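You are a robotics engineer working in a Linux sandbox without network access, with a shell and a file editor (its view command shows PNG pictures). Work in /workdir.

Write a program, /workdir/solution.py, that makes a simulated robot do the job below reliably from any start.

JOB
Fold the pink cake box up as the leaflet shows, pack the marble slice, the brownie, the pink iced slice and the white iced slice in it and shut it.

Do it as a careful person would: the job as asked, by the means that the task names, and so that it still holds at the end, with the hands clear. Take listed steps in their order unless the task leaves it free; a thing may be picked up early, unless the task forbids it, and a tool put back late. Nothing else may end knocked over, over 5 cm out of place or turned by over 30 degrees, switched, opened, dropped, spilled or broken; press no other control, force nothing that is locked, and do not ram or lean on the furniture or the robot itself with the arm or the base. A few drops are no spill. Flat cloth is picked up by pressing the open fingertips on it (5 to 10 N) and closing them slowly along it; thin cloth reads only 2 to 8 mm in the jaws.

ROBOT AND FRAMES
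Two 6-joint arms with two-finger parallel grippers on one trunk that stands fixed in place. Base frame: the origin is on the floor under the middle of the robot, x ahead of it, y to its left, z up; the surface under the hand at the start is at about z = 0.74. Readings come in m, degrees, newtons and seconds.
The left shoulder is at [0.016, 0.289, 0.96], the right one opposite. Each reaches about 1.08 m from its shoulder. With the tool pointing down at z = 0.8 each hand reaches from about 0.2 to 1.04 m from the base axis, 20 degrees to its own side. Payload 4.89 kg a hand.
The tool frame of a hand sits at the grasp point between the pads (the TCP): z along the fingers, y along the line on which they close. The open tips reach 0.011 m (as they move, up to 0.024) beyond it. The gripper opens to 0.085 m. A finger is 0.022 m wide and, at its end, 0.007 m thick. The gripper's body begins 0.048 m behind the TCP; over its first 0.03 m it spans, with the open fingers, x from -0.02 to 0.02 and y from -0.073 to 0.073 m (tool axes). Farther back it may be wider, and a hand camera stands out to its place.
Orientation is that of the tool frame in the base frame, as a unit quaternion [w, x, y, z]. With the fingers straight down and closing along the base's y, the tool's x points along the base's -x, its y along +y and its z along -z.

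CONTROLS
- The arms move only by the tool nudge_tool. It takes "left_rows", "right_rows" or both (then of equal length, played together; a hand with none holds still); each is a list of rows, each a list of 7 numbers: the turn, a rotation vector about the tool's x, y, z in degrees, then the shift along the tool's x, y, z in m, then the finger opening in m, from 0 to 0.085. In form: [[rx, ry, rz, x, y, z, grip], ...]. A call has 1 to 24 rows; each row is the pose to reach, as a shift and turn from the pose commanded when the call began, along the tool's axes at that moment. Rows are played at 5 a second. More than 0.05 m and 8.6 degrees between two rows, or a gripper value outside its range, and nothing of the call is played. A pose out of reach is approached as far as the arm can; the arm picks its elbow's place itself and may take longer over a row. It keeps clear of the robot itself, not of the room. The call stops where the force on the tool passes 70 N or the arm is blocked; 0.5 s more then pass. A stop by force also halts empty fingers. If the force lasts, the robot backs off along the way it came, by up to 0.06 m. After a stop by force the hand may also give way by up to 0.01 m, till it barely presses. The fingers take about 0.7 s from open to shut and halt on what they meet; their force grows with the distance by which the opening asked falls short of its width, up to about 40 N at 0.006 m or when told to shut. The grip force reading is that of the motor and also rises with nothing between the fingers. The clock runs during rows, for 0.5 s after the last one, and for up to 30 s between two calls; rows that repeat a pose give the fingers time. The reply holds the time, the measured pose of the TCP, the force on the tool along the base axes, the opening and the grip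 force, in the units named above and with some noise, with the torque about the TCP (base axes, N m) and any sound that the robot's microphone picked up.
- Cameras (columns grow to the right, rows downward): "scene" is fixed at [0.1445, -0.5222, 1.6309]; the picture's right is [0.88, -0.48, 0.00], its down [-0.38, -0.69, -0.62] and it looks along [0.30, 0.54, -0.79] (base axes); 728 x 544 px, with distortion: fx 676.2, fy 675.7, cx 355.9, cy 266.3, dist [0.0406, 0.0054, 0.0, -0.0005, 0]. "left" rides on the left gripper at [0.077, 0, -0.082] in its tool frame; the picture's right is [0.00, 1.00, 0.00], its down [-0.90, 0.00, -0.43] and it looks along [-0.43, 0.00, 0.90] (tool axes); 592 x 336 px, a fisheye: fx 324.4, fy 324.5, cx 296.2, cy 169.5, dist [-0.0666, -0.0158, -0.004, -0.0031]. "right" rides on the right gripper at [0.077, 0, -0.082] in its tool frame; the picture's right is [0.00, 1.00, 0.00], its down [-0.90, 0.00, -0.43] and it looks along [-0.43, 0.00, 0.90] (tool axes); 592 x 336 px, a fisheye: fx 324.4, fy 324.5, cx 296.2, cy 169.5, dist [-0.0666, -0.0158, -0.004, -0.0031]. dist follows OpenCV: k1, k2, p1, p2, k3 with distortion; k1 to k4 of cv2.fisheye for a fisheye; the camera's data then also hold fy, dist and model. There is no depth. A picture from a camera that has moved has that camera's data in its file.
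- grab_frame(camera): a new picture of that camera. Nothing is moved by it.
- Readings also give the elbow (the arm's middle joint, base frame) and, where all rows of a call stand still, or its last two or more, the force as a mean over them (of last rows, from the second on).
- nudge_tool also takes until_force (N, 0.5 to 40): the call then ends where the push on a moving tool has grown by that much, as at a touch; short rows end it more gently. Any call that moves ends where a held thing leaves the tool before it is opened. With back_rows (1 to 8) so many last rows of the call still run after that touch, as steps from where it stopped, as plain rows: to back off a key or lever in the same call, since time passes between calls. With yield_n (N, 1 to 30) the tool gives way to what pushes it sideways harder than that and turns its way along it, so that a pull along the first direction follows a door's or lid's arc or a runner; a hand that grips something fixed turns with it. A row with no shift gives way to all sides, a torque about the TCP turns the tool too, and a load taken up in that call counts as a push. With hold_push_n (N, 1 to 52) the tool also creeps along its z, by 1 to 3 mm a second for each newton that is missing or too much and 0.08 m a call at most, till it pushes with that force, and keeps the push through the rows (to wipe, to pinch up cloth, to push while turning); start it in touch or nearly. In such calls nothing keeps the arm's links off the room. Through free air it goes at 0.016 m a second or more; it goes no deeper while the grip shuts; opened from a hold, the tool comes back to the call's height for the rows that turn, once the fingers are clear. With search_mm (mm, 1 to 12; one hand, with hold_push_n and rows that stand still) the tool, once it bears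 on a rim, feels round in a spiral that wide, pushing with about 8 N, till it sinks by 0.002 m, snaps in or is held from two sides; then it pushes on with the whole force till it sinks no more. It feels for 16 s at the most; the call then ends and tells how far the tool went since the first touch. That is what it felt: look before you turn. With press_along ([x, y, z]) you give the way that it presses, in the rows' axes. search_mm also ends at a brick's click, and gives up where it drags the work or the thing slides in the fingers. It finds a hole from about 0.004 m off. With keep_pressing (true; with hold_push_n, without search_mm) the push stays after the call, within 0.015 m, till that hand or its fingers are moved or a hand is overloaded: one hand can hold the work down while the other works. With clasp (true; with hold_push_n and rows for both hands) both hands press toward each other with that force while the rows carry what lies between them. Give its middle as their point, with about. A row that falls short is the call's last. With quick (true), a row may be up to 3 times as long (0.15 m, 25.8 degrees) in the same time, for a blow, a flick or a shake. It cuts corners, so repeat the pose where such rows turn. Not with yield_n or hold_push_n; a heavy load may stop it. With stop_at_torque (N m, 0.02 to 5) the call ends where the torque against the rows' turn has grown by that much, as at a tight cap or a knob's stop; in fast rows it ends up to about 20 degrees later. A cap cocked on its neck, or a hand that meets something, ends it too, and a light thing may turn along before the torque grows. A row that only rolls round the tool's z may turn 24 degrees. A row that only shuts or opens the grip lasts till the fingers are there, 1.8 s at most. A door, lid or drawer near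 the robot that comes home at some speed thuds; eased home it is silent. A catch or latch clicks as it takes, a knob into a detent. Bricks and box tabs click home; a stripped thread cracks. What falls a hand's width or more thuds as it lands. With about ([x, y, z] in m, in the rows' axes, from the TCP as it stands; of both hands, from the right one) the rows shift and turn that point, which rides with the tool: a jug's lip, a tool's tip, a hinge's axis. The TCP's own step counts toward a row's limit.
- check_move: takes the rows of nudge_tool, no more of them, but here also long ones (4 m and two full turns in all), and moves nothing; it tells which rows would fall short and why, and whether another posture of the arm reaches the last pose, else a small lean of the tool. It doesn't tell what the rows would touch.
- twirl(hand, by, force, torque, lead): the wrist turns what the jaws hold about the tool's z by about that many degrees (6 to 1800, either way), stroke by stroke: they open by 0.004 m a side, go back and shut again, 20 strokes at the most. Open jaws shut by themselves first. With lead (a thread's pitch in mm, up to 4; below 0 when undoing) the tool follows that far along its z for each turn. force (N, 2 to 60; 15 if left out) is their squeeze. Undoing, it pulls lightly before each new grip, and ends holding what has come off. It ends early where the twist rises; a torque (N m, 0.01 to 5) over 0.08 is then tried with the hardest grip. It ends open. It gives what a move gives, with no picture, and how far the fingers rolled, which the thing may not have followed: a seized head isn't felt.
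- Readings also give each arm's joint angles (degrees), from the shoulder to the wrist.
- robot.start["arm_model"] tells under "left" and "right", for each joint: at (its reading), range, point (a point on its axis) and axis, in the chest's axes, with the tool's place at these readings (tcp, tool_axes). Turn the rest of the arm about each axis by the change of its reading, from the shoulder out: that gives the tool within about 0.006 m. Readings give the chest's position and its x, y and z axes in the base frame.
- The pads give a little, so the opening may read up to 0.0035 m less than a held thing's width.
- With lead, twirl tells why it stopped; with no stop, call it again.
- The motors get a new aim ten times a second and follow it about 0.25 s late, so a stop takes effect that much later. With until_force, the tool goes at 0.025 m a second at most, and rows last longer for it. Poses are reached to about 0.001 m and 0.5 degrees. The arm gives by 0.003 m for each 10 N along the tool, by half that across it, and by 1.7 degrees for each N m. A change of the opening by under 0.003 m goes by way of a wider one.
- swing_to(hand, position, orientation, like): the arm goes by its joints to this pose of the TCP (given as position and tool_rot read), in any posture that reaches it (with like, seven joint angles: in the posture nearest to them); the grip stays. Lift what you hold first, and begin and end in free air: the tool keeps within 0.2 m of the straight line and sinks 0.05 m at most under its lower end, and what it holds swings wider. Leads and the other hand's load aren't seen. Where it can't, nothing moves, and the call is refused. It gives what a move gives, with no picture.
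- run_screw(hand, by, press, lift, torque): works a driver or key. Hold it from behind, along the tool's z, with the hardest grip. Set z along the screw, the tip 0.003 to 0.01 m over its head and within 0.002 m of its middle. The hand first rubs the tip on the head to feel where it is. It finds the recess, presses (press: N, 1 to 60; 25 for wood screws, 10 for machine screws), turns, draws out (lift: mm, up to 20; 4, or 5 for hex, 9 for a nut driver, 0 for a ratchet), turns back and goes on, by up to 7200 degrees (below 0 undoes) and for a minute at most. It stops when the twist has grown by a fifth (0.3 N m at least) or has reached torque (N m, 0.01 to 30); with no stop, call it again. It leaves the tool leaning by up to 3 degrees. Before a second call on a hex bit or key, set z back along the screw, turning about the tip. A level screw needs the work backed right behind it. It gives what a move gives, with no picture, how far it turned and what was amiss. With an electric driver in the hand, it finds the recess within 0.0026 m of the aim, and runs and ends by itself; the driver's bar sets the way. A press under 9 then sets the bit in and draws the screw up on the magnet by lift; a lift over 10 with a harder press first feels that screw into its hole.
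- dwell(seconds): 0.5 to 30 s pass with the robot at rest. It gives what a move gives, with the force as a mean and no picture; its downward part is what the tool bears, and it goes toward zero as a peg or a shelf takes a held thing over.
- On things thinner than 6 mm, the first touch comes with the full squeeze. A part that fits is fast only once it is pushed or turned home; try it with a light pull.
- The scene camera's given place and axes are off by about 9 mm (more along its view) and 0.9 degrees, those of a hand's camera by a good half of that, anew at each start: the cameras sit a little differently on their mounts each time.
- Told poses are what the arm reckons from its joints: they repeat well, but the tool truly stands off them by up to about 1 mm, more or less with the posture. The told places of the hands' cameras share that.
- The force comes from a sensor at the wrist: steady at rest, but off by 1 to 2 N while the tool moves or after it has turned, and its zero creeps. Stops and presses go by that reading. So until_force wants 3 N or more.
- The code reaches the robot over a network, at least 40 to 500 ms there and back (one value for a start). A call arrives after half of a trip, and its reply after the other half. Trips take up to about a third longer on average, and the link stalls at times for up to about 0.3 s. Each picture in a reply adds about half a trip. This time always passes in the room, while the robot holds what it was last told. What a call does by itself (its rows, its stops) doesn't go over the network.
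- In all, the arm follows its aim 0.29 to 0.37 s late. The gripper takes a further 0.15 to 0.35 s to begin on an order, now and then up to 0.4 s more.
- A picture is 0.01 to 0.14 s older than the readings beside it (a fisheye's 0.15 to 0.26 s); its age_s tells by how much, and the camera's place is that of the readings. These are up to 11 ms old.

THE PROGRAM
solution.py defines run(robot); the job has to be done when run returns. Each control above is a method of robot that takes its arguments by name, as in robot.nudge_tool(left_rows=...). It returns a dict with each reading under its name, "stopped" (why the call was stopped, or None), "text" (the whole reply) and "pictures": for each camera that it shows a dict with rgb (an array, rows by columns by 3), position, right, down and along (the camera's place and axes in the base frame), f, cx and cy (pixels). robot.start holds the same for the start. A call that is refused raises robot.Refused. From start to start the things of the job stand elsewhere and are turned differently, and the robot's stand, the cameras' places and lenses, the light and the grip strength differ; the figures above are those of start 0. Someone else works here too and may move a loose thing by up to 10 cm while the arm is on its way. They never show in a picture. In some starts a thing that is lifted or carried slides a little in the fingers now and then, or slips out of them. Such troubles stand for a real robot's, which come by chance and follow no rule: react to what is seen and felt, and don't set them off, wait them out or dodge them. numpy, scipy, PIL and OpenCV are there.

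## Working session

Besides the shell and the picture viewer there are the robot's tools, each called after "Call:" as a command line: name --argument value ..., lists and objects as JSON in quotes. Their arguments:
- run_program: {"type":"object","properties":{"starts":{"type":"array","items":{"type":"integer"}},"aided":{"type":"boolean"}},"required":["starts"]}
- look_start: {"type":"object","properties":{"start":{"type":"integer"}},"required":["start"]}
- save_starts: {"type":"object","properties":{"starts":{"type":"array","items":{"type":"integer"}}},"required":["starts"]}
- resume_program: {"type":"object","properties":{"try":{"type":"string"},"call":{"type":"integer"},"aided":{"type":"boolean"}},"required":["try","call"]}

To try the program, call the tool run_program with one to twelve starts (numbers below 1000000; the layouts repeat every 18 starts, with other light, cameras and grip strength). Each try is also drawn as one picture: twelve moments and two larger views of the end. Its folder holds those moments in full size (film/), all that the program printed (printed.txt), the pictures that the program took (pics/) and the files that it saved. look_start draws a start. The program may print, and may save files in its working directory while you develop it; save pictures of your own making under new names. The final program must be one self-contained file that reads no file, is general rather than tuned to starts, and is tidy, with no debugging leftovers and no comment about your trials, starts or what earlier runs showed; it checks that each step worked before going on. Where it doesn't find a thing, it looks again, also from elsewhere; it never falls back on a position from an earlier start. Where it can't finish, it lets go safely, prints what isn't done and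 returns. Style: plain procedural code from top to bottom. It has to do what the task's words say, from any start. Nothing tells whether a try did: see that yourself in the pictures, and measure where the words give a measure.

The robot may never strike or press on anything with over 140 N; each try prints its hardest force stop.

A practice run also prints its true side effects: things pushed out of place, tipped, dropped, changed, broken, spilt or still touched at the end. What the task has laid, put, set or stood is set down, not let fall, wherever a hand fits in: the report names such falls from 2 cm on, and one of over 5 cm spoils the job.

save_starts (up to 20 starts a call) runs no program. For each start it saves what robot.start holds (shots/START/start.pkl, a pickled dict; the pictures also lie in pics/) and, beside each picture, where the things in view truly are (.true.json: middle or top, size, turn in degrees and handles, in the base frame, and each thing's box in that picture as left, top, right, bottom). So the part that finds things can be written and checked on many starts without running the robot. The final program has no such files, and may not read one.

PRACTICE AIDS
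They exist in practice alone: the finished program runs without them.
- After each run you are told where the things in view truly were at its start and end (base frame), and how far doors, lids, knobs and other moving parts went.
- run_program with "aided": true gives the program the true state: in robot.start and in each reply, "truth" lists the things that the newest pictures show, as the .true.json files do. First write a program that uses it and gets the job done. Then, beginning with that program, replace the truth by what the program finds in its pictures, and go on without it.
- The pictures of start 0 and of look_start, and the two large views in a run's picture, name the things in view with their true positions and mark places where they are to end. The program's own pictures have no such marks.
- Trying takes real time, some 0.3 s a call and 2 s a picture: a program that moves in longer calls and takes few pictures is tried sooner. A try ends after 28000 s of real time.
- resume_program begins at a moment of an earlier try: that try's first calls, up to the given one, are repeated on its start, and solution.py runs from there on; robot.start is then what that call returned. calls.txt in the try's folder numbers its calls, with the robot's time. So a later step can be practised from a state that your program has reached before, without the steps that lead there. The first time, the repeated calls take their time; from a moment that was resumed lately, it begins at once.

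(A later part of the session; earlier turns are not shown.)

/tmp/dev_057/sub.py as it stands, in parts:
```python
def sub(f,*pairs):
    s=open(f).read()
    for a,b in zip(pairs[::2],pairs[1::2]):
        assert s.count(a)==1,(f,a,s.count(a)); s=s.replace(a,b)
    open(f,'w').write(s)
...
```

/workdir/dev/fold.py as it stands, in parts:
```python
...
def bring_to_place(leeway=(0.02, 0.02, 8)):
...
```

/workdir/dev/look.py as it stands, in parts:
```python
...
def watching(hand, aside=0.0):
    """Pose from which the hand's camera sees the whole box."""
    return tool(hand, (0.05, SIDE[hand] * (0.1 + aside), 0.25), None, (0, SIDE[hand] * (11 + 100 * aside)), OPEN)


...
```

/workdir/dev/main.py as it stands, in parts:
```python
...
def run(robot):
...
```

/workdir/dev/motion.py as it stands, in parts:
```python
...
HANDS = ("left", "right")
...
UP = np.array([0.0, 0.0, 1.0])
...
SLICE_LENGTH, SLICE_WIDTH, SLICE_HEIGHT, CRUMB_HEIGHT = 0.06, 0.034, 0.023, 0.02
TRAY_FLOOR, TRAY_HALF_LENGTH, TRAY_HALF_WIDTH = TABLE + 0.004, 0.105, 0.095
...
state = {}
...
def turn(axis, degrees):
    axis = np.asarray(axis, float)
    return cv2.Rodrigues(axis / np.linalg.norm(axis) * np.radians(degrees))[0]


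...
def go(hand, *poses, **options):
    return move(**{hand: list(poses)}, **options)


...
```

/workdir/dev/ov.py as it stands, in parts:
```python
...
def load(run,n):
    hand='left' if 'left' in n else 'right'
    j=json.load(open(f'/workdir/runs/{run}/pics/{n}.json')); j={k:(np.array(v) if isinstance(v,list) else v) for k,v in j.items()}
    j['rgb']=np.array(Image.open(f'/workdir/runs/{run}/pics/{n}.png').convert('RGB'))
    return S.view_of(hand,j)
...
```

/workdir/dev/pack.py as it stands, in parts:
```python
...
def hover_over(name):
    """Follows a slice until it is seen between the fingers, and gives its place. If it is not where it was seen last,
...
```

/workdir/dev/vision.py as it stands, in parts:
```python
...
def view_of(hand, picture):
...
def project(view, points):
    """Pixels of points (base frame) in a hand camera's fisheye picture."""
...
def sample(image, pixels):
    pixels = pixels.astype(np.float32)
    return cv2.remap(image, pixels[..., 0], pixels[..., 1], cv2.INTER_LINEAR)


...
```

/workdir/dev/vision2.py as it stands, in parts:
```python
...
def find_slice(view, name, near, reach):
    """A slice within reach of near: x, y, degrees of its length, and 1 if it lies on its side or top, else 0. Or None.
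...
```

View /workdir/w/end.png

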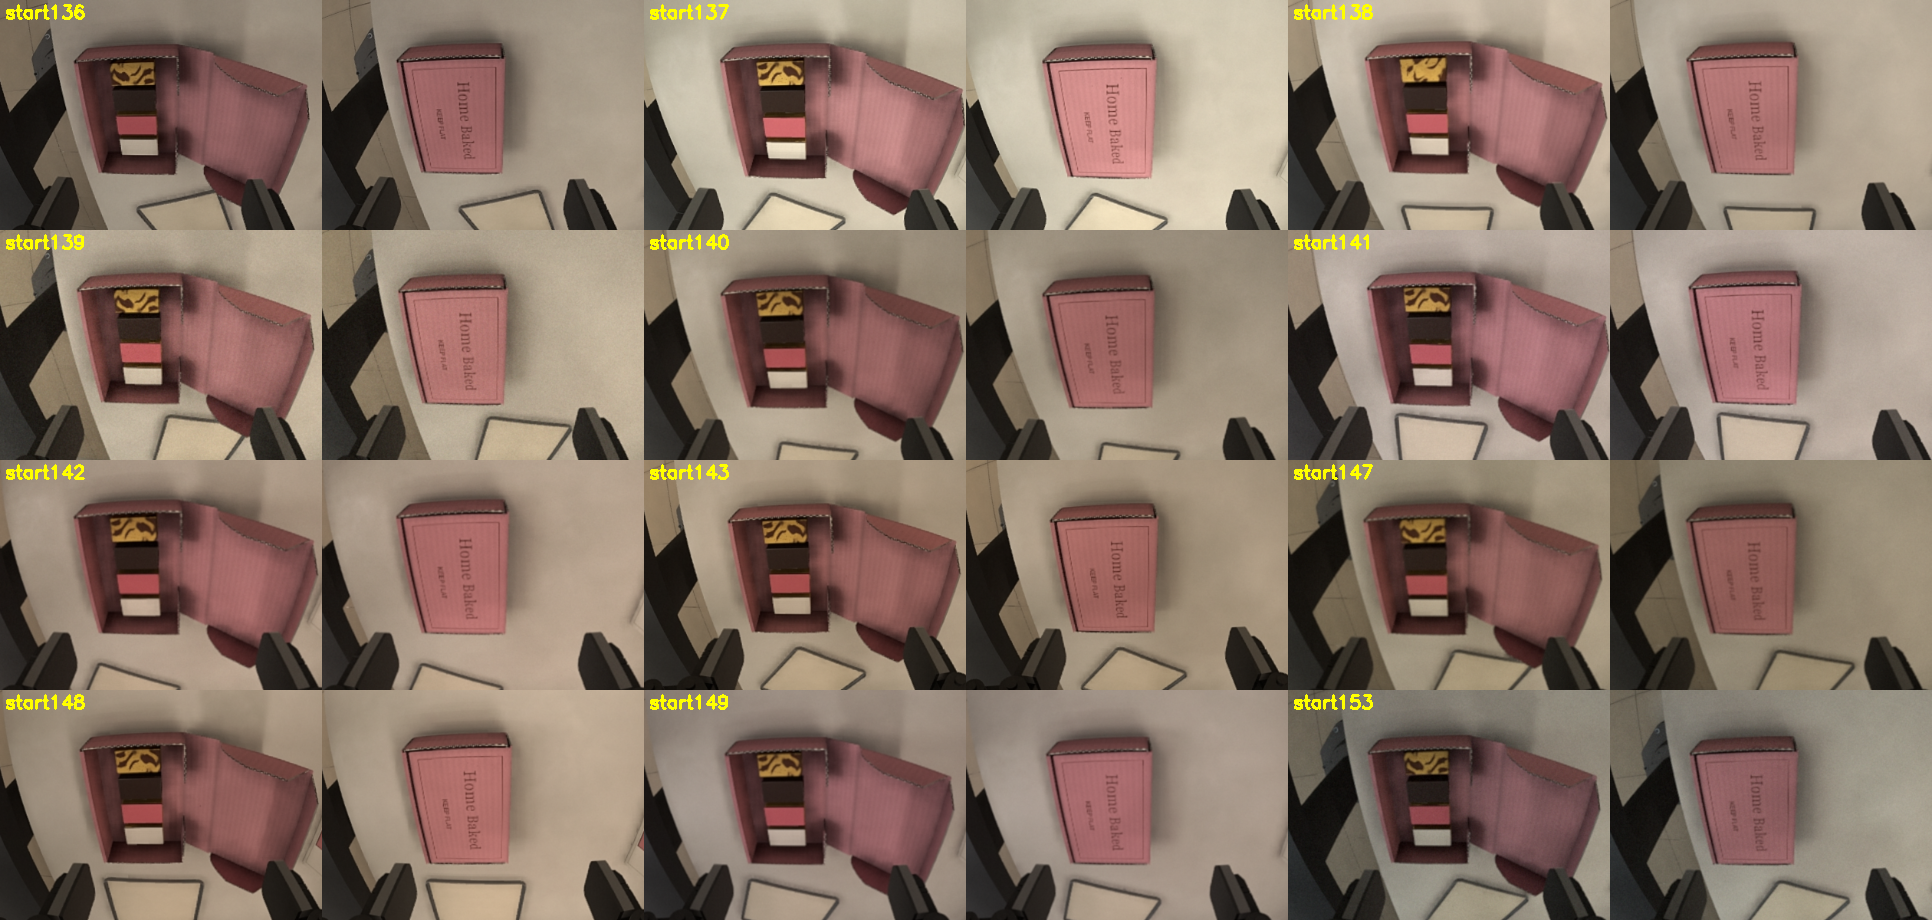

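View /workdir/w/m.png

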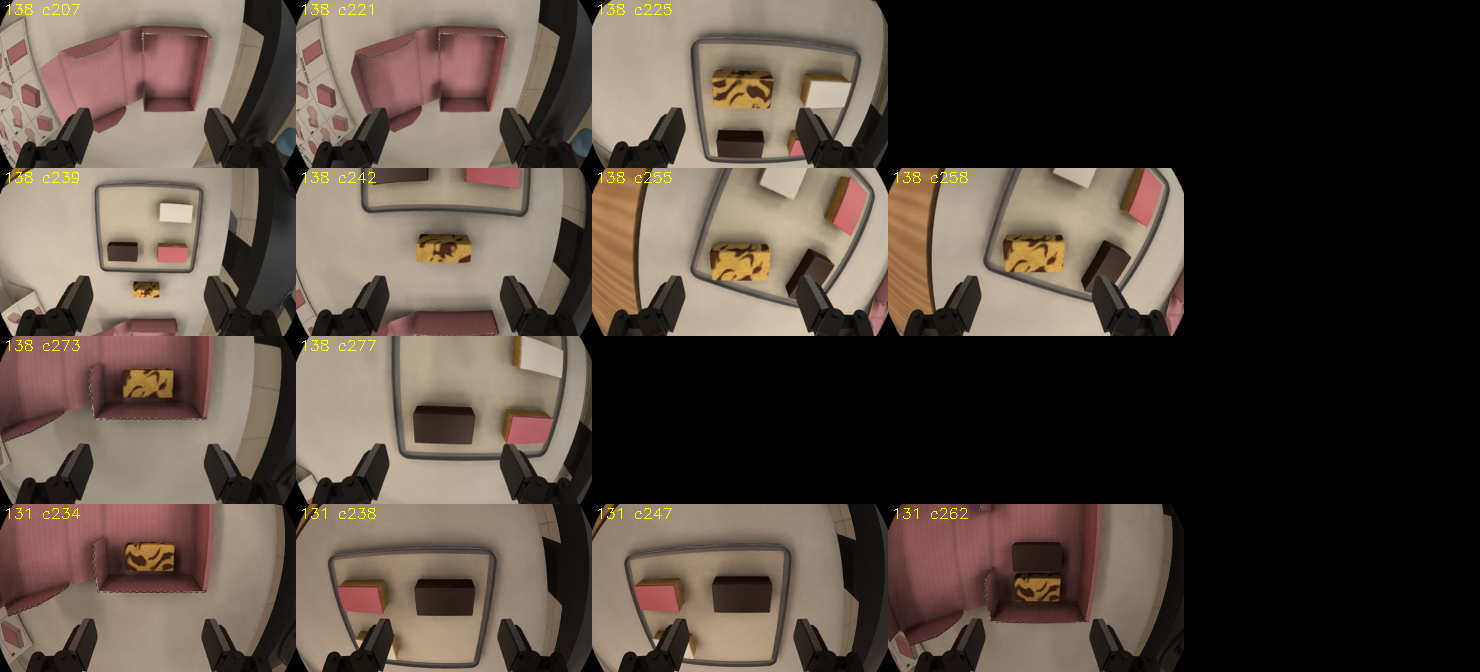

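```bash
cd /workdir/dev; cat pack.py
```

```text
def grasping(place, height, grip=OPEN, lean=0):
    """The right hand over a slice, to close along its length. lean: degrees by which the wrist is away from the camera."""
    rot = turn(UP, (place[2] + 105) % 180 - 15) @ DOWN @ turn((0, 1, 0), lean)
    return np.array([*place[:2], TABLE + height]) - rot[:, 2] * tip_reach(grip), rot, grip


def hover_over(name):
    """Follows a slice until it is seen between the fingers, and gives its place. If it is not where it was seen last,
    looks round there, then over the tray, the box and the table about them."""
    tray, box, place = state["tray"], state["box"][:2], state["slices"].pop(name, None)
    spots = [tray, box - (0, 0.14), box, tray - (0, 0.12), tray + (0.12, 0), tray - (0.1, 0), box + (0.12, -0.14), tray] * 2
    for height in (0.075, 0.1, 0.125) * 4:
        for clearance in (0.19, height, height):
            if place is None:
                break
            view, = look_from(right=way_over("right", grasping(place, height), clearance))
            before, place = place, find_slice(view, name, place, 0.04)
            if place is None:
                spots.insert(0, before[:2])
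            elif np.hypot(*(place - before)[:2]) < 0.01 and abs(sin(place[2] - before[2])) < 0.2:
                return place
        x, y = spots.pop(0)
        view, = look_from(right=way_over("right", room_pose("right", x, y - 0.02, 0.22), 0.22))
        place = find_slice(view, name, (x, y), 0.14)
    raise Trouble(f"the {name} was not found")


def from_slices(points):
    """How far these points stay from the other slices."""
    gaps = [np.abs((points - other[:2]) @ turn(UP, other[2])[:2, :2]) - (SLICE_LENGTH / 2, SLICE_WIDTH / 2)
            for other in state["slices"].values()]
    return min((gap.max(axis=-1).min() for gap in gaps), default=1.0)


def ways_to_grip(place):
    """Spots and openings for taking a slice, by its ends or else by its sides; those with room for the hand first."""
    def room(way):
        spot, opening = way

        def around(out, across):
            corners = [(side * (opening / 2 + out), edge * across) for side in (-1, 1) for edge in (-1, 0, 1)]
            return spot[:2] + corners @ turn(UP, spot[2])[:2, :2].T

        walls = [from_walls(point) for point in around(0.015, 0.021)]
        return min(0.003, max(min(walls), -max(walls)), *(from_slices(around(out, TIP_HALF_WIDTH)) for out in (0, 0.01)))

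    ways = [(place + (*turn(UP, place[2] + spin)[:2, 1] * shift, spin, 0), opening) for spin, shift, opening in GRIPS]
    return sorted(ways, key=room, reverse=True)


def holds_slice():
    least = max(0.018, state["aim"]["right"][2])
    return state["reply"]["right_grip_force"] > 4 and least < measured_width("right") < SLICE_LENGTH + 0.008


def pick_slice(spot, opening):
    """Takes hold of a slice and lifts it. Tells whether it is held. Fingers that meet something close just above it;
    state["hang"] notes how far the slice may then reach below them."""
    state["hang"] = GRIP_HEIGHT
    go("right", grasping(spot, 0.075, opening))
    if not go("right", grasping(spot, GRIP_HEIGHT, opening), step=0.006, until_force=6):
        state["hang"] = tip_height(state["aim"]["right"]) + 0.002
    for size in (SLICE_LENGTH,) if opening > SLICE_LENGTH else (SLICE_WIDTH, SLICE_HEIGHT):
        if state["hang"] < 0.031 and not holds_slice():
            go("right", *[grasping(spot, state["hang"], size - SQUEEZE)] * 4)
    clear = OVER_WALL if from_walls(spot) < 0.05 else OVER_TRAY
    go("right", raised(state["aim"]["right"], clear + state["hang"]), step=0.015)
    return holds_slice()


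def set_down(pose):
    """Lowers the held slice toward the pose till it touches, and lets go, high enough for the knuckles to open over the
    walls. Tells whether it was held until then."""
    if holds_slice():
        go("right", raised(pose, 0.034 + state["hang"]), step=0.01, until_force=12)
    held = holds_slice()
    if held:
        go("right", pose, step=0.003, until_force=4)
        go("right", *[raised(gripping(state["aim"]["right"], pose[2] + 0.008), KNUCKLES_CLEAR)] * 3)
    go("right", raised(state["aim"]["right"], 0.09), step=0.02)
    return held


def lay_on_tray(name, tumbled):
    """Lays the held slice on a clear spot of the tray. One that has tumbled and is held by its ends is set down with the
    hand leaning, so that it tips on to its next face."""
    grip, height = state["aim"]["right"][2], tip_height(state["aim"]["right"])
    spin, lean = (90, 0) if grip < SLICE_WIDTH else (0, TIPPING_LEAN * tumbled)
    under_hand = np.outer((0.09, 0.14), (sin(TIPPING_TURN), -cos(TIPPING_TURN))) * sin(lean)
    spot = max(state["spots"], key=lambda spot: (from_slices(spot[:2]) > 0.04, from_slices(spot[:2] + under_hand))).copy()
    spot[2] = TIPPING_TURN if lean else spot[2]
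    turned = spot + (0, 0, spin, 0)
    go("right", grasping(turned, height, grip), grasping(turned, height, grip, lean))
    set_down(grasping(turned, 0, grip, lean))
    state["slices"][name] = spot


def place_slice(v):
    """Carries the slice over the wall while the left hand watches the box. Tells whether it was set down on the floor."""
    def over(height, across=v):
        return tool("right", (0.003, across, height), grip=SLICE_LENGTH - SQUEEZE)

    low, high = OVER_TRAY + state["hang"], OVER_WALL + state["hang"]
    for aside in (0.14, 0.2, 0.17, 0.14):
        if box_stayed("left"):
            if from_walls(state["aim"]["right"][0]) > 0.05:
                go("right", over(low, -0.15), over(high, -0.135))
            go("right", over(high), step=0.03)
            if box_stayed("left"):
                return set_down(over(0.001))
        look_from(left=[watching("left", aside)])
    raise Trouble("the box is out of sight")


def lies_in_box(name, v):
    """Looks whether the slice lies upright in its place on the box's floor."""
    view, = look_from(right=way_over("right", tool("right", (0.003, v + 0.03, 0.12), grip=OPEN)))
    place = find_slice(view, name, in_room((0.003, v, 0)), 0.03)
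    if place is None:
        return False
    state["slices"][name] = place
    return from_walls(place) < -0.02 and np.hypot(*place[:2] - in_room((0.003, v, 0))[:2]) < 0.015 and not place[3]


def pack(name, v):
    """A slice goes into the box only upright and held by the middle of its ends; else it is first laid on the tray."""
    misses = 0
    for _ in range(12):
        bring_to_place()
        go("left", watching("left", 0.14))
        place = hover_over(name)
        spot, opening = ways_to_grip(place)[misses % len(GRIPS)]
        if not attempt(pick_slice, spot, opening):
            misses, state["slices"][name] = misses + 1, place
            if misses > 3 and from_walls(place) < -0.008:
                return
        elif place[3] or not np.array_equal(spot, place):
            misses = 0
            attempt(lay_on_tray, name, place[3])
        elif attempt(place_slice, v) and lies_in_box(name, v):
            return
    raise Trouble(f"the {name} is not in the box")
```

```bash
cd /workdir/dev; cat vision2.py; sed -n 220,280p ../runs/099_start138/calls.txt | tr '\n' ';'
```

```text
def from_above(view, image, corner, size, height, step):
    """An image of the view, laid out on a level plane: rows along y, columns along x. NaN where it shows nothing."""
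    x, y = np.meshgrid(*(np.arange(low, low + length, step) for low, length in zip(corner, size)))
    pixels = project(view, np.stack([x, y, np.full_like(x, height)], axis=-1))
    plane = sample(image, pixels)
    plane[(pixels < 1).any(axis=-1) | (pixels > np.array(image.shape[1::-1]) - 2).any(axis=-1)] = np.nan
    return plane


def above(value, low, high):
    return np.clip((value - low) / (high - low), 0, 1).astype(np.float32)


def likeness_to(name, view):
    """How much each pixel looks like the slice's top, like its crumb and like what may show at its foot."""
    light = np.log(cv2.GaussianBlur(view["rgb"].astype(np.float32), (0, 0), 1) + 4)
    red, green, blue = np.moveaxis(light - np.median(light[view["vote"] < 0], axis=0), -1, 0)
    yellow, ruddy, brightest = green - blue, red - green, max(0.12, np.percentile(blue, 99.6))
    dark = above(-red, 0.42, 0.66)
    fudge = dark * above(blue - red, -0.58, -0.42) * above(-ruddy, -0.4, -0.3)
    cocoa = dark * above(ruddy, 0.24, 0.34) * above(yellow, 0.1, 0.2)
    marble = above(yellow, 0.12, 0.24) * above(red - blue, 0.3, 0.5)
    sponge = above(yellow, 0.25, 0.45) * above(-ruddy, -0.3, -0.22)
    pink = above(ruddy - 0.7 * yellow + red / 2, 0.42, 0.58) * above(-yellow, 0, 0.08)
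    white = above((blue - 2 * np.maximum(ruddy, 0)) / brightest, -0.2, 0.8)
    cake, anything = np.max([marble, pink, above(white, 0.7, 0.9)], axis=0), np.ones_like(red)
    return dict(zip(SLICES, ((marble, marble, cake), (fudge, cocoa, np.maximum(cake, dark)),
                             (pink, sponge, anything), (white, sponge, anything))))[name]


def oblongs(likeness, half, reach, least):
    """Oblongs of this half size that reach the least likeness and stand out on all four sides: score, column, row, turn."""
    grid = np.stack(np.meshgrid(np.linspace(-1, 1, 13), np.linspace(-1, 1, 13)), axis=-1)
    rim = np.stack([grid[0], grid[-1], grid[:, 0], grid[:, -1]])

    def sides(pose, *margins):
        points = np.concatenate([rim * (half + margin) for margin in margins], axis=1)
        return sample(likeness, pose[:2] + points @ turn(UP, pose[2])[:2, :2].T).mean(axis=1)

    def score(pose):
        return sides(pose, -10, -7, -4, -2, -1).mean() - sides(pose, 1, 2, 4).mean()

    blobs = cv2.GaussianBlur(likeness, (0, 0), 10) - cv2.GaussianBlur(likeness, (0, 0), 24)
    blobs[np.hypot(*np.indices(blobs.shape) - (len(blobs) - 1) / 2) > reach] = -1
    for _ in range(6 if reach > 50 else 2):
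        _, peak, _, spot = cv2.minMaxLoc(blobs)
        if peak < 0.1:
            return
        cv2.circle(blobs, spot, 30, -1, -1)
        pose, value = max((climb(score, (*spot, degrees), (4, 4, 16), 6) for degrees in (0, 60, 120)), key=lambda fit: fit[1])
        inside, outside = sides(pose, -10, -8, -6, -4).mean(), np.minimum(sides(pose, 3, 5), sides(pose, 14)).max()
        if value > 0.45 and inside > max(least, 2 * outside):
            yield value, *pose


def from_walls(point):
    """How far a point lies outside the box's walls; below 0 inside."""
    return (np.abs(in_box(np.array([*point[:2], 0]))[:2]) - (HALF_DEPTH, HALF_WIDTH)).max()


def find_slice(view, name, near, reach):
    """A slice within reach of near: x, y, degrees of its length, and 1 if it lies on its side or top, else 0. Or None.
    Its footprint is what looks like it both at its top's height and at the ground's, which leaves out its flanks."""
    step, size, corner = 0.001, [2 * reach + 0.12] * 2, np.asarray(near[:2]) - reach - 0.06
    floor = TABLE + CARD if from_walls(near) < 0 else TRAY_FLOOR
    top, crumb, foot = likeness_to(name, view)
    foot, fits = from_above(view, cv2.morphologyEx(foot, cv2.MORPH_CLOSE, np.ones((7, 7))), corner, size, floor + 0.004, step), []
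    for image, width, height, tumbled in ((top, SLICE_WIDTH, SLICE_HEIGHT, 0), (crumb, CRUMB_HEIGHT, SLICE_WIDTH, 1),
                                          (crumb, SLICE_WIDTH, SLICE_HEIGHT, 1)):
        likeness = np.nan_to_num(np.minimum(from_above(view, image, corner, size, floor + height, step), foot), nan=0.6)
        likeness = cv2.morphologyEx(likeness, cv2.MORPH_OPEN, cv2.getStructuringElement(cv2.MORPH_ELLIPSE, (13, 13)))
        for value, column, row, degrees in oblongs(likeness, np.array([SLICE_LENGTH, width]) / 2 / step, reach / step,
                                                   0.85 if tumbled else 0.55):
            fits.append((value - 0.03 * tumbled, corner[0] + column * step, corner[1] + row * step, degrees, tumbled))
    return np.array(max(fits)[1:]) if fits else None


def find_leaflet(view, y):
    """How far ahead the table is clear along this line: the x of the leaflet's foot, or None."""
    step, first = 0.002, state["box"][0] + 0.25
    light = np.log(from_above(view, view["rgb"].astype(np.float32), (first, y - 0.12), (0.3, 0.24), TABLE, step) + 4)
    pink = cv2.dilate(np.nan_to_num(light @ PINKNESS), np.ones((5, 7))) > PINK
    lines = cv2.morphologyEx(np.nan_to_num(light[..., 1]), cv2.MORPH_BLACKHAT, np.ones((1, 9))) > 0.13
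    share = cv2.dilate((lines & ~pink).astype(np.float32), np.ones((1, 5))).mean(axis=0)
    return first + step * (np.argmax(share > 0.25) + 2) if share.max() > 0.25 else None
220 465.9 s grab_frame;221 466.3 s grab_frame;222 468.5 s nudge_tool;223 471.7 s nudge_tool;224 472.9 s dwell;225 473.2 s grab_frame;226 475.5 s nudge_tool;227 479.1 s nudge_tool;228 480.8 s nudge_tool;229 482.4 s nudge_tool;230 482.6 s grab_frame;231 485.6 s nudge_tool;232 486.7 s nudge_tool;233 489.1 s nudge_tool;234 489.3 s grab_frame;235 490.9 s nudge_tool;236 492.1 s nudge_tool;237 495.8 s nudge_tool;238 497.1 s dwell;239 497.4 s grab_frame;240 500.6 s nudge_tool;241 501.9 s dwell;242 502.2 s grab_frame;243 504.5 s nudge_tool;244 508.1 s nudge_tool;245 510.0 s nudge_tool;246 511.8 s nudge_tool;247 516.3 s nudge_tool;248 517.7 s nudge_tool;249 520.4 s nudge_tool;250 522.4 s nudge_tool;251 524.2 s nudge_tool;252 525.3 s nudge_tool;253 529.1 s nudge_tool;254 530.4 s dwell;255 530.6 s grab_frame;256 532.6 s nudge_tool;257 533.9 s dwell;258 534.1 s grab_frame;259 536.5 s nudge_tool;260 540.1 s nudge_tool;261 541.9 s nudge_tool;262 543.5 s nudge_tool;263 543.8 s grab_frame;264 547.1 s nudge_tool;265 549.5 s nudge_tool;266 549.7 s grab_frame;267 552.5 s nudge_tool;268 556.2 s nudge_tool;269 557.8 s nudge_tool;270 559.5 s nudge_tool;271 561.1 s nudge_tool;272 562.4 s dwell;273 562.6 s grab_frame;274 564.1 s nudge_tool;275 568.1 s nudge_tool;276 569.4 s dwell;277 569.7 s grab_frame;278 571.8 s nudge_tool;279 575.4 s nudge_tool;280 577.2 s nudge_tool;
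```

```bash
cd /workdir/dev; cat _res.py | head -30; cat main.py; grep -n "def look_from" -A28 look.py; grep -n "def view_of\|def picture\|def project\|def sample" -A14 vision.py look.py | head -120; cat ../runs/099_start138/pics/401_left.json
```

```text
import base64
def run(robot):
    S = pickle.loads(base64.b64decode(b'gASVFAQAAAAAAAB9lEdAglTMzMzMzU0nAX2UKIwDYWltlH2UjAVoZWFyZJSMAJSMB3BhY2tpbmeUiYwEaGFuZ5RHP4BiTdLxqfyMBWZpeGVklI+UKIwId2FsbCB0b3CUjAppbm5lciB3YWxslIwNbGVmdCBiYWNrIGVhcpSMDnJpZ2h0IGJhY2sgZWFylIwKZnJvbnQgd2FsbJSMCWxlZnQgc2lkZZSMDmxlZnQgZnJvbnQgZWFylIwKcmlnaHQgc2lkZZSMD3JpZ2h0IGZyb250IGVhcpSQjAZhbGFybXOUXZSMA2JveJSMFm51bXB5Ll9jb3JlLm11bHRpYXJyYXmUjAxfcmVjb25zdHJ1Y3SUk5SMBW51bXB5lIwHbmRhcnJheZSTlEsAhZRDAWKUh5RSlChLAUsDhZRoGYwFZHR5cGWUk5SMAmY4lImIh5RSlChLA4wBPJROTk5K/////0r/////SwB0lGKJQxgQWDm0yHbaPxx8YTJVMMI/AAAAAAAA6L+UdJRijARiZW5klH2UKIwEYmFzZZRHAAAAAAAAAABoDkdAVoAAAAAAAGgKR0BWgAAAAAAAaAtHQFaAAAAAAACMCWJhY2sgd2FsbJRHQBwAAAAAAACMA2xpZJRHAAAAAAAAAACMBGZsYXCUR0BQQAAAAAAAjAlsZWZ0IHNpZGWUR0BWgAAAAAAAjAlsZWZ0IHdpbmeUaBaMBnNjYWxhcpSTlGgijAJmOJSJiIeUUpQoSwNoJk5OTkr/////Sv////9LAHSUYkMI5Nh4GqPNV0CUhpRSlIwObGVmdCBmcm9udCBlYXKUR0BWgAAAAAAAjA1sZWZ0IGJhY2sgZWFylEdAVgAAAAAAAIwKcmlnaHQgc2lkZZRHQFaAAAAAAACMCnJpZ2h0IHdpbmeUaDNoNkMIs7Hl3L2uV0CUhpRSlIwPcmlnaHQgZnJvbnQgZWFylEdAVoAAAAAAAIwOcmlnaHQgYmFjayBlYXKUR0BWAAAAAAAAdYwFbW91bnSUfZQojARsZWZ0lGgYaBtLAIWUaB2HlFKUKEsBSwaFlGgijAJmOJSJiIeUUpQoSwNoJk5OTkr/////Sv////9LAHSUYolDMJQenhxqXWq/x7t9geKEJb/4nNIEgTmOPxffcYjpGG0/34VCyabUcT+fvqE2wP4zP5R0lGKMBXJpZ2h0lGgYaBtLAIWUaB2HlFKUKEsBSwaFlGhNiUMwkQjINbEiaL8Fjx1H3rNFvxKENZNugF2/4Z0zc7YUBj/xCWT+Ip13vx4Elw10hHQ/lHSUYnWMBXBsYWNllGgYaBtLAIWUaB2HlFKUKEsBSwOFlGgliUMY4XoUrkfh2j/sUbgehevBPwAAAAAAAAAAlHSUYowGc2xpY2VzlH2UdYaUcy4='))
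    n, st = S[min(S, key=lambda t: abs(t - robot.start['clock']))]; CALLS[0] = n
    state.clear(); state.update(alarms=[], packing=False); state.update(st); state['robot'] = Wrap(robot); wait(0.5)
    try:
        for hand in HANDS: state["aim"][hand] = measured(hand) + (OPEN,)
        inspect()
        shut_box()
    except Trouble as trouble:
        print('Not done:', trouble)


def let_go():
    """Sets down a slice that is still held, opens the fingers and draws both hands back, a hand that pins the box last."""
    if state["packing"] and holds_slice():
        set_down(shifted(state["aim"]["right"], -UP * tip_height(state["aim"]["right"])))
    for hand in sorted(HANDS, key=lambda hand: (measured_width(hand) < CARD / 2, -tip_height(state["aim"][hand]))):
        with suppress(Blocked):
            release(hand, float(np.clip(measured_width(hand) + 0.008, 0.02, OPEN)))
            go(hand, raised(state["aim"][hand], 0.2))


def attempt(step, *arguments):
    """Gives what the step gives, or None if a hand was blocked on the way."""
    try:
        return step(*arguments)
    except Blocked:
        let_go()


def angles_of(name):
    return ANGLES[name.removeprefix("left ").removeprefix("right ")]


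def in_place(name):
    _, low, high = angles_of(name)
    return low <= state["bend"][name] <= high


def fold(names, step, *arguments):
    """Repeats a folding step, each time with more over-folding, until its panels are seen to stand as they should."""
    extras = [0, 8, 16]
    while astray := [name for name in names if not in_place(name)]:
        if not extras:
            raise Trouble(f"the {' and '.join(astray)} did not stay in place")
        attempt(step, *arguments, extras.pop(0))
        inspect({name: angles_of(name)[0] for name in names})


def find_things():
    find_blank()
    for x, y in ((0.45, -0.26), (0.45, -0.38), (0.36, -0.2), (0.58, -0.2)):
        view, = look_from(right=[room_pose("right", x, y, 0.28)])
        places = {name: find_slice(view, name, (x, y + 0.05), 0.22) for name in SLICES}
        state["slices"] = {name: place for name, place in places.items() if place is not None}
        if len(state["slices"]) >= 3:
            state["spots"] = list(state["slices"].values())
            state["tray"] = np.mean(state["spots"], axis=0)[:2]
            return
    raise Trouble("the slices were not found")


def make_room():
    """Slides the blank to lie square, wholly on the table and clear of the leaflet and the tray."""
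    views = calibrate()
    turned = state["spots"][0][2]
    y = max(0.14, state["tray"][1] + TRAY_HALF_LENGTH * abs(sin(turned)) + TRAY_HALF_WIDTH * abs(cos(turned)) + 0.195)
    feet = [foot for foot in (find_leaflet(view, y) for view in views) if foot]
    if not feet:
        raise Trouble("the leaflet's foot was not found")
    state["place"] = np.array([np.median(feet) - FLAP_HINGE - FLAP - 0.05, y, 0.0])
    inspect()
    bring_to_place((0.012, 0.015, 4))


def lock_front():
    """Once the front wall has locked, it holds the sides and the front ears square."""
    held = [*FRONT[1:], *[hand + part for hand in HANDS for part in (" side", " front ear")]]
    for _ in range(4):
        if attempt(fold_front):
            state["bend"].update(dict.fromkeys(held, 90.0))
            state["fixed"] = set(held)
            inspect({"front wall": 90})
            if in_place("front wall"):
                state["bend"]["front wall"] = 90.0
                state["fixed"].add("front wall")
                return
        state["fixed"] = set()
        inspect(dict(zip(FRONT, (40, 35, 60))))
    raise Trouble("the front wall did not lock")


def fold_box():
    for hand in HANDS:
        fold([hand + " side"], fold_side, hand)
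    for hand in HANDS:
        fold([hand + " front ear", hand + " back ear"], fold_ears, hand)
    lock_front()
    for ear in (hand + " back ear" for hand in HANDS):
        state["bend"][ear] = angles_of(ear)[0]
        state["fixed"].add(ear)
    state["place"][0] = NEAR
    fold(["back wall"], raise_back)
    for hand in HANDS:
        fold([hand + " wing"], fold_wing, hand)
    fold(["flap"], fold_flap)


def pack_box():
    state["packing"] = True
    for name, v in zip(SLICES, (0.0645, 0.0215, -0.0215, -0.0645)):
        pack(name, v)
    state["packing"] = False
    inspect()


def ready_lid():
    """Sets right what has been bent since the lid was folded."""
    for extra in (0, 8, 16):
        if state["bend"]["back wall"] < LOWEST_LID:
            attempt(lift_lid, extra)
            inspect({"back wall": 26})
    if state["bend"]["back wall"] < LOWEST_LID:
        raise Trouble("the lid lies too flat")
    for hand in HANDS:
        fold([hand + " wing"], turn_in, hand, "wing")
    fold(["flap"], fold_flap)


def shut_box():
    for _ in range(3):
        if state["bend"]["lid"] < 50:
            ready_lid()
        attempt(shut_lid)
        inspect({"back wall": 88, "lid": 92, "flap": 87})
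        if state["bend"]["back wall"] + state["bend"]["lid"] > 174 and state["bend"]["back wall"] > 82:
            if min(state["bend"][hand + " wing"] for hand in HANDS) < 60:
                raise Trouble("a wing of the lid stands outside the box")
            return
    raise Trouble("the lid did not stay shut")


def run(robot):
    begin(robot)
    steps = [("find the box and the slices", find_things), ("make room for the box", make_room), ("fold the box", fold_box),
             ("pack the slices", pack_box), ("shut the box", shut_box)]
    try:
        while steps:
            steps[0][1]()
            steps.pop(0)
    except (Trouble, robot.Refused) as trouble:
        print(f"Stopped: {trouble}. Not done: {', '.join(words for words, _ in steps)}.")
        with suppress(Trouble, robot.Refused):
            let_go()
7:def look_from(**ways):
8-    """Takes the hands along their ways, lets them settle and gives their cameras' views."""
9-    with suppress(Blocked):
10-        move(**ways)
11-    wait(0.5)
12-    for hand in ways:
13-        if np.linalg.norm(measured(hand)[0] - state["aim"][hand][0]) > 0.0015:
14-            state["aim"][hand] = (measured(hand)[0], *state["aim"][hand][1:])
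15-    return [picture(hand) for hand in ways]
16-
17-
18-def watching(hand, aside=0.0):
19-    """Pose from which the hand's camera sees the whole box."""
20-    return tool(hand, (0.05, SIDE[hand] * (0.1 + aside), 0.25), None, (0, SIDE[hand] * (11 + 100 * aside)), OPEN)
21-
22-
23-def match_box(views, expected=None, turns=(0,)):
24-    """Brings the model up to date, both from where it was and by a wide search, and keeps the better. expected: the
25-    angles that the last step should have given its panels; if these leave pink uncovered, the old ones are tried too.
26-    Tells whether the box was made out."""
27-    def fitted(angles, wide):
28-        state["box"], state["bend"] = box, {**bend, **angles}
29-        if wide:
30-            search_box(views, unsure, turns)
31-        agreeing = fit_box(views, {**loose, **unsure})
32-        state["box"][2] = (state["box"][2] + 180) % 360 - 180
33-        stray = max(map(stray_pink, views))
34-        return agreeing * (stray < 0.15), stray, (state["box"], state["bend"])
35-
vision.py:70:def view_of(hand, picture):
vision.py-71-    view = dict(picture, hand=hand, sway=np.zeros(6), axes=np.array([picture["right"], picture["down"], picture["along"]]))
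vision.py-72-    smooth = cv2.GaussianBlur(picture["rgb"].astype(np.float32), (0, 0), 0.8)
vision.py-73-    view["pink"] = np.log(smooth + 4) @ PINKNESS
vision.py-74-    view["light"] = smooth[..., 1] / np.percentile(smooth[..., 1], 85)
vision.py-75-    view["vote"] = np.where(view["pink"] > PINK, 1.0 * (view["light"] > 0.15), -1.0 * (view["light"] > 0.45)).astype(np.float32)
vision.py-76-    return view
vision.py-77-
vision.py-78-
vision.py:79:def project(view, points):
vision.py-80-    """Pixels of points (base frame) in a hand camera's fisheye picture."""
vision.py-81-    mount = state["mount"][view["hand"]] + view["sway"]
vision.py-82-    seen = (points - view["position"]) @ (cv2.Rodrigues(mount[3:])[0] @ view["axes"]).T + mount[:3]
vision.py-83-    off = np.hypot(seen[..., 0], seen[..., 1]) + 1e-9
vision.py-84-    angle = np.arctan2(off, seen[..., 2])
vision.py-85-    near = np.minimum(angle, 1.2)
vision.py-86-    radius = near * np.polyval([*view["dist"][::-1], 1], near ** 2) + angle - near
vision.py-87-    return seen[..., :2] * (radius / off)[..., None] * (view["f"], view["fy"]) + (view["cx"], view["cy"])
vision.py-88-
vision.py-89-
vision.py:90:def sample(image, pixels):
vision.py-91-    pixels = pixels.astype(np.float32)
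vision.py-92-    return cv2.remap(image, pixels[..., 0], pixels[..., 1], cv2.INTER_LINEAR)
vision.py-93-
vision.py-94-
vision.py-95-def shadow(view, pixels):
vision.py-96-    """The part of the picture that the outlines cover."""
vision.py-97-    mask = np.zeros(view["pink"].shape, np.uint8)
vision.py-98-    for face in pixels:
vision.py-99-        for polygon in np.split(np.round(face * 8).astype(np.int32), SPLITS):
vision.py-100-            cv2.fillPoly(mask, [polygon], 1, shift=3)
vision.py-101-    return mask
vision.py-102-
vision.py-103-
vision.py-104-def stray_pink(view):
--
look.py:3:def picture(hand):
look.py-4-    return view_of(hand, state["robot"].grab_frame(camera=hand)["pictures"][hand])
look.py-5-
look.py-6-
look.py-7-def look_from(**ways):
look.py-8-    """Takes the hands along their ways, lets them settle and gives their cameras' views."""
look.py-9-    with suppress(Blocked):
look.py-10-        move(**ways)
look.py-11-    wait(0.5)
look.py-12-    for hand in ways:
look.py-13-        if np.linalg.norm(measured(hand)[0] - state["aim"][hand][0]) > 0.0015:
look.py-14-            state["aim"][hand] = (measured(hand)[0], *state["aim"][hand][1:])
look.py-15-    return [picture(hand) for hand in ways]
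look.py-16-
look.py-17-
{"position": [0.4665, 0.3309, 1.0646], "right": [0.9998, -0.0178, -0.0017], "down": [-0.0133, -0.8046, 0.5936], "along": [-0.012, -0.5935, -0.8048], "f": 324.4, "cx": 296.2, "cy": 169.5, "fy": 324.5, "dist": [-0.0666, -0.0158, -0.004, -0.0031], "model": "fisheye", "age_s": 0.24}
```

```bash
cd /workdir/dev; python3 - <<'E'
import glob,os,cv2,numpy as np
def pics(run):
    G=[int(l.split()[0]) for l in open(f'/workdir/runs/{run}/calls.txt') if 'grab_frame' in l]
    F=sorted([f for f in glob.glob(f'/workdir/runs/{run}/pics/*.png') if '/000_' not in f],key=lambda f:int(os.path.basename(f).split('_')[0]))
    return dict(zip(G,F))
P=pics('099_start138')
ims=[cv2.resize(cv2.imread(P[c])[90:250,200:400],None,fx=2,fy=2) for c in (225,242,258)]+[cv2.resize(cv2.imread(P[273])[20:180,200:400],None,fx=2,fy=2)]
cv2.imwrite('/workdir/w/m.png',np.hstack(ims))
E
```

```text
(no output)
```

View /workdir/w/m.png

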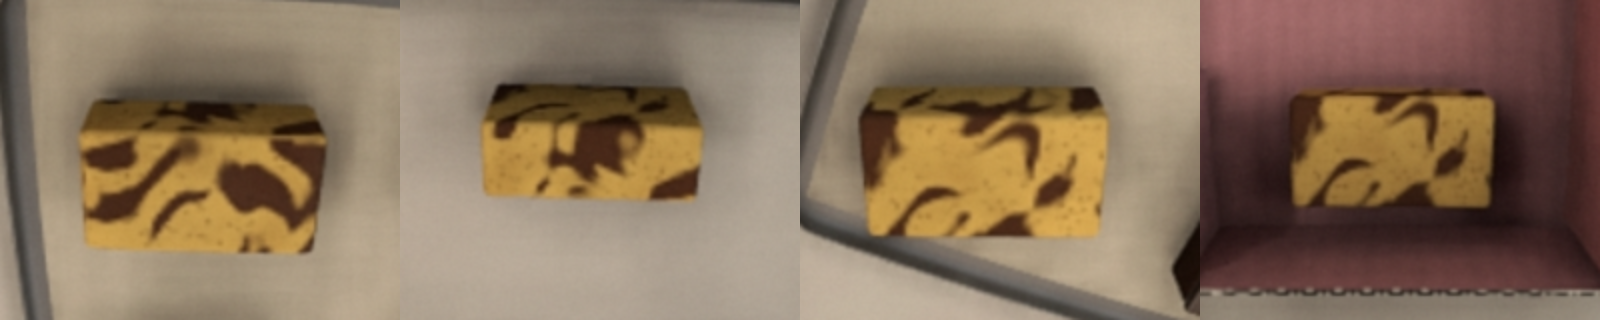

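```bash
cd /workdir/dev; python3 - <<'E'
from sub import sub
sub('vision2.py','''def find_leaflet(view, y):''','''def same_marbling(view, place):
    """Whether the marble slice, which is alike on all sides but for its pattern, shows the face it showed at first."""
    grid = np.stack(np.meshgrid(np.arange(-29, 30), np.arange(-16, 17), [0]), axis=-1)[:, :, 0] * 0.001
    points = (*place[:2], TRAY_FLOOR + SLICE_HEIGHT) + grid @ turn(UP, place[2]).T
    face = cv2.GaussianBlur(sample(view["light"].astype(np.float32), project(view, points)), (0, 0), 1.2)
    first = state.setdefault("marbling", face[4:-4, 4:-4].copy())
    return max(cv2.matchTemplate(face, pattern, cv2.TM_CCOEFF_NORMED).max() for pattern in (first, cv2.flip(first, -1))) > 0.65


def find_leaflet(view, y):''')
E
cat motion.py vision.py vision2.py look.py fold.py pack.py main.py > /tmp/s_test.py
cat > /tmp/tm.py <<'E'
import sys,glob,os,json,cv2,numpy as np
src=open('/tmp/s_test.py').read().replace('cv2.flip(first, -1))) > 0.65','cv2.flip(first, -1)))')
exec(src)
from multiprocessing import Pool
def pics(run):
    G=[int(l.split()[0]) for l in open(f'{run}/calls.txt') if 'grab_frame' in l]
    F=sorted([f for f in glob.glob(f'{run}/pics/*.png') if '/000_' not in f],key=lambda f:int(os.path.basename(f).split('_')[0]))
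    return list(zip(G,F))
def one(run):
    cv2.setNumThreads(1)
    state.clear(); state.update(box=np.array([0.42,0.17,0.]),mount={h:np.zeros(6) for h in HANDS})
    out=[]
    for g,f in pics(run):
        if g<195 or 'right' not in f: continue
        d=json.load(open(f[:-3]+'json')); d={k:(np.array(v) if isinstance(v,list) else v) for k,v in d.items()}
        if d['position'][2]>0.98: continue
        d['rgb']=cv2.imread(f)[...,::-1].copy(); v=view_of('right',d)
        near=d['position']+d['along']*(0.765-d['position'][2])/d['along'][2]
        p=find_slice(v,'marble slice',near,0.06)
        if p is None: continue
        out.append('%d:%.2f%s'%(g,same_marbling(v,p),'T' if p[3] else ''))
    return run.split('/')[-1]+' '+' '.join(out)
runs=sorted(glob.glob('/workdir/runs/099_*')+glob.glob('/workdir/runs/098_*')+glob.glob('/workdir/runs/09[12]_*'))
with Pool(os.cpu_count()) as P:
    for l in P.map(one,runs): print(l)
E
time python3 /tmp/tm.py
```

```text
091_start71 214:1.00 229:0.98 248:0.97 267:0.98
091_start72 215:1.00 230:0.98 249:0.98 268:0.98
091_start73 207:1.00 222:0.97 241:0.99 260:0.97
091_start74 214:1.00 229:0.98 248:0.97 267:0.95
091_start75 223:1.00 238:0.98 257:0.97 276:0.99
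091_start76 216:1.00 231:0.95 250:0.96 269:0.95
091_start77 205:1.00 220:0.96 239:0.97 258:0.97
091_start78 215:1.00 230:0.97 249:0.97 268:0.96
091_start79 215:1.00 232:0.96 247:0.97 266:0.98 285:0.98
091_start80 206:1.00 209:0.98 224:0.97 243:0.95 262:0.96
091_start81 216:1.00 219:0.98 232:0.99 247:0.98 266:0.97 285:0.95
091_start82 215:1.00 230:0.97 268:0.96 287:0.96
092_start180000 214:1.00 229:0.98 248:0.98 267:0.81T
092_start270001 205:1.00 220:0.96 239:0.97 264:0.96
092_start360002 215:1.00 230:0.98 249:0.96 268:0.97
092_start450003 223:1.00 238:0.98 257:0.98 276:0.98
092_start540004 219:1.00 234:0.97 253:0.96 272:0.96
092_start83 205:1.00 208:0.99 223:0.96 242:0.96 261:0.96
092_start84 224:1.00 239:0.95 258:0.95 277:0.95
092_start85 214:1.00 229:0.97 248:0.97 270:0.96
092_start86 214:1.00 229:0.97 248:0.96 267:0.96
092_start87 214:1.00 229:0.98 248:0.97 267:0.98
092_start88 224:1.00 227:0.98 242:0.98 269:0.98 283:0.98 302:0.82
092_start90017 225:1.00 240:0.99 259:0.98 278:0.98
098_start124 218:1.00 233:0.97 252:0.98 271:0.97
098_start125 224:1.00 239:0.98 258:0.98 283:0.99
098_start126 215:1.00 230:0.98 249:0.98 268:0.97
098_start127 206:1.00 221:0.97 240:0.96 259:0.92
098_start128 215:1.00 230:0.97 249:0.97 268:0.79
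098_start129 228:1.00 243:0.98 262:0.97 281:0.96
098_start130 232:1.00 247:0.95 266:0.95 285:0.95
098_start131 219:1.00 234:0.97 262:0.98 281:0.97
098_start132 214:1.00 229:0.93 251:0.89 270:0.90 289:0.81T
098_start133 215:1.00 230:0.96 249:0.96 268:0.96
098_start134 205:1.00 208:0.96 223:0.94 242:0.93 261:0.85
098_start135 229:1.00 244:0.94 266:0.94 288:0.94
099_start136 215:1.00 230:0.97 249:0.97 268:0.95
099_start137 206:1.00 221:0.98 240:0.96 259:0.97
099_start138 225:1.00 242:0.17T 255:0.36 258:0.37 273:0.43 292:0.44 311:0.44
099_start139 216:1.00 231:0.95 250:0.95 272:0.96
099_start140 216:1.00 231:0.98 250:0.97 269:0.97
099_start141 215:1.00 230:0.95 252:0.95 271:0.95
099_start142 215:1.00 218:0.98 233:0.97 252:0.96 271:0.96
099_start143 225:1.00 228:1.00 243:0.98 262:0.98 281:0.98
099_start147 223:1.00 238:0.98 257:0.99 276:0.99
099_start148 224:1.00 239:0.95 258:0.96 277:0.95
099_start149 206:1.00 209:0.99 224:0.98 246:0.97 265:0.97
099_start153 215:1.00 230:0.98 249:0.98 268:0.98
real	0m43.452s
user	1m15.152s
sys	0m1.956s
```

```bash
cd /workdir/dev; grep -n "hover_over" *.py | grep -v "^t\|^e\|^_" ; python3 - <<'E'
from sub import sub
sub('pack.py','''and gives its place. If it is not where it was seen last,
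    looks round there, then over the tray, the box and the table about them."""''','''and gives its place and that view. If it is not where it
    was seen last, looks round there, then over the tray, the box and the table about them."""''')
sub('pack.py','''                return place
        x, y = spots.pop(0)''','''                return place, view
        x, y = spots.pop(0)''')
sub('pack.py','''    for _ in range(12):
        bring_to_place()
        go("left", watching("left", 0.14))
        place = hover_over(name)
''','''    for tries in range(14):
        bring_to_place()
        go("left", watching("left", 0.14))
        place, view = hover_over(name)
        if name == "marble slice" and tries < 10 and not place[3]:
            place[3] = not same_marbling(view, place)
''')
E
./b.sh; python3 -m py_compile ../solution.py && echo ok; diff old/v85/solution.py ../solution.py; mkdir -p old/v86; cp motion.py vision.py vision2.py look.py fold.py pack.py main.py ../solution.py old/v86/
```

```text
mkset.py:21:        if m and re.search('hover_over|lies_in|sightings',m[2]) and first is not None:
pack.py:9:def hover_over(name):
pack.py:133:        place = hover_over(name)
ok
519a520,528
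> def same_marbling(view, place):
>     """Whether the marble slice, which is alike on all sides but for its pattern, shows the face it showed at first."""
>     grid = np.stack(np.meshgrid(np.arange(-29, 30), np.arange(-16, 17), [0]), axis=-1)[:, :, 0] * 0.001
>     points = (*place[:2], TRAY_FLOOR + SLICE_HEIGHT) + grid @ turn(UP, place[2]).T
>     face = cv2.GaussianBlur(sample(view["light"].astype(np.float32), project(view, points)), (0, 0), 1.2)
>     first = state.setdefault("marbling", face[4:-4, 4:-4].copy())
>     return max(cv2.matchTemplate(face, pattern, cv2.TM_CCOEFF_NORMED).max() for pattern in (first, cv2.flip(first, -1))) > 0.65
> 
> 
1029,1030c1038,1039
<     """Follows a slice until it is seen between the fingers, and gives its place. If it is not where it was seen last,
<     looks round there, then over the tray, the box and the table about them."""
---
>     """Follows a slice until it is seen between the fingers, and gives its place and that view. If it is not where it
>     was seen last, looks round there, then over the tray, the box and the table about them."""
1042c1051
<                 return place
---
>                 return place, view
1149c1158
<     for _ in range(12):
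---
>     for tries in range(14):
1152c1161,1163
<         place = hover_over(name)
---
>         place, view = hover_over(name)
>         if name == "marble slice" and tries < 10 and not place[3]:
>             place[3] = not same_marbling(view, place)
```

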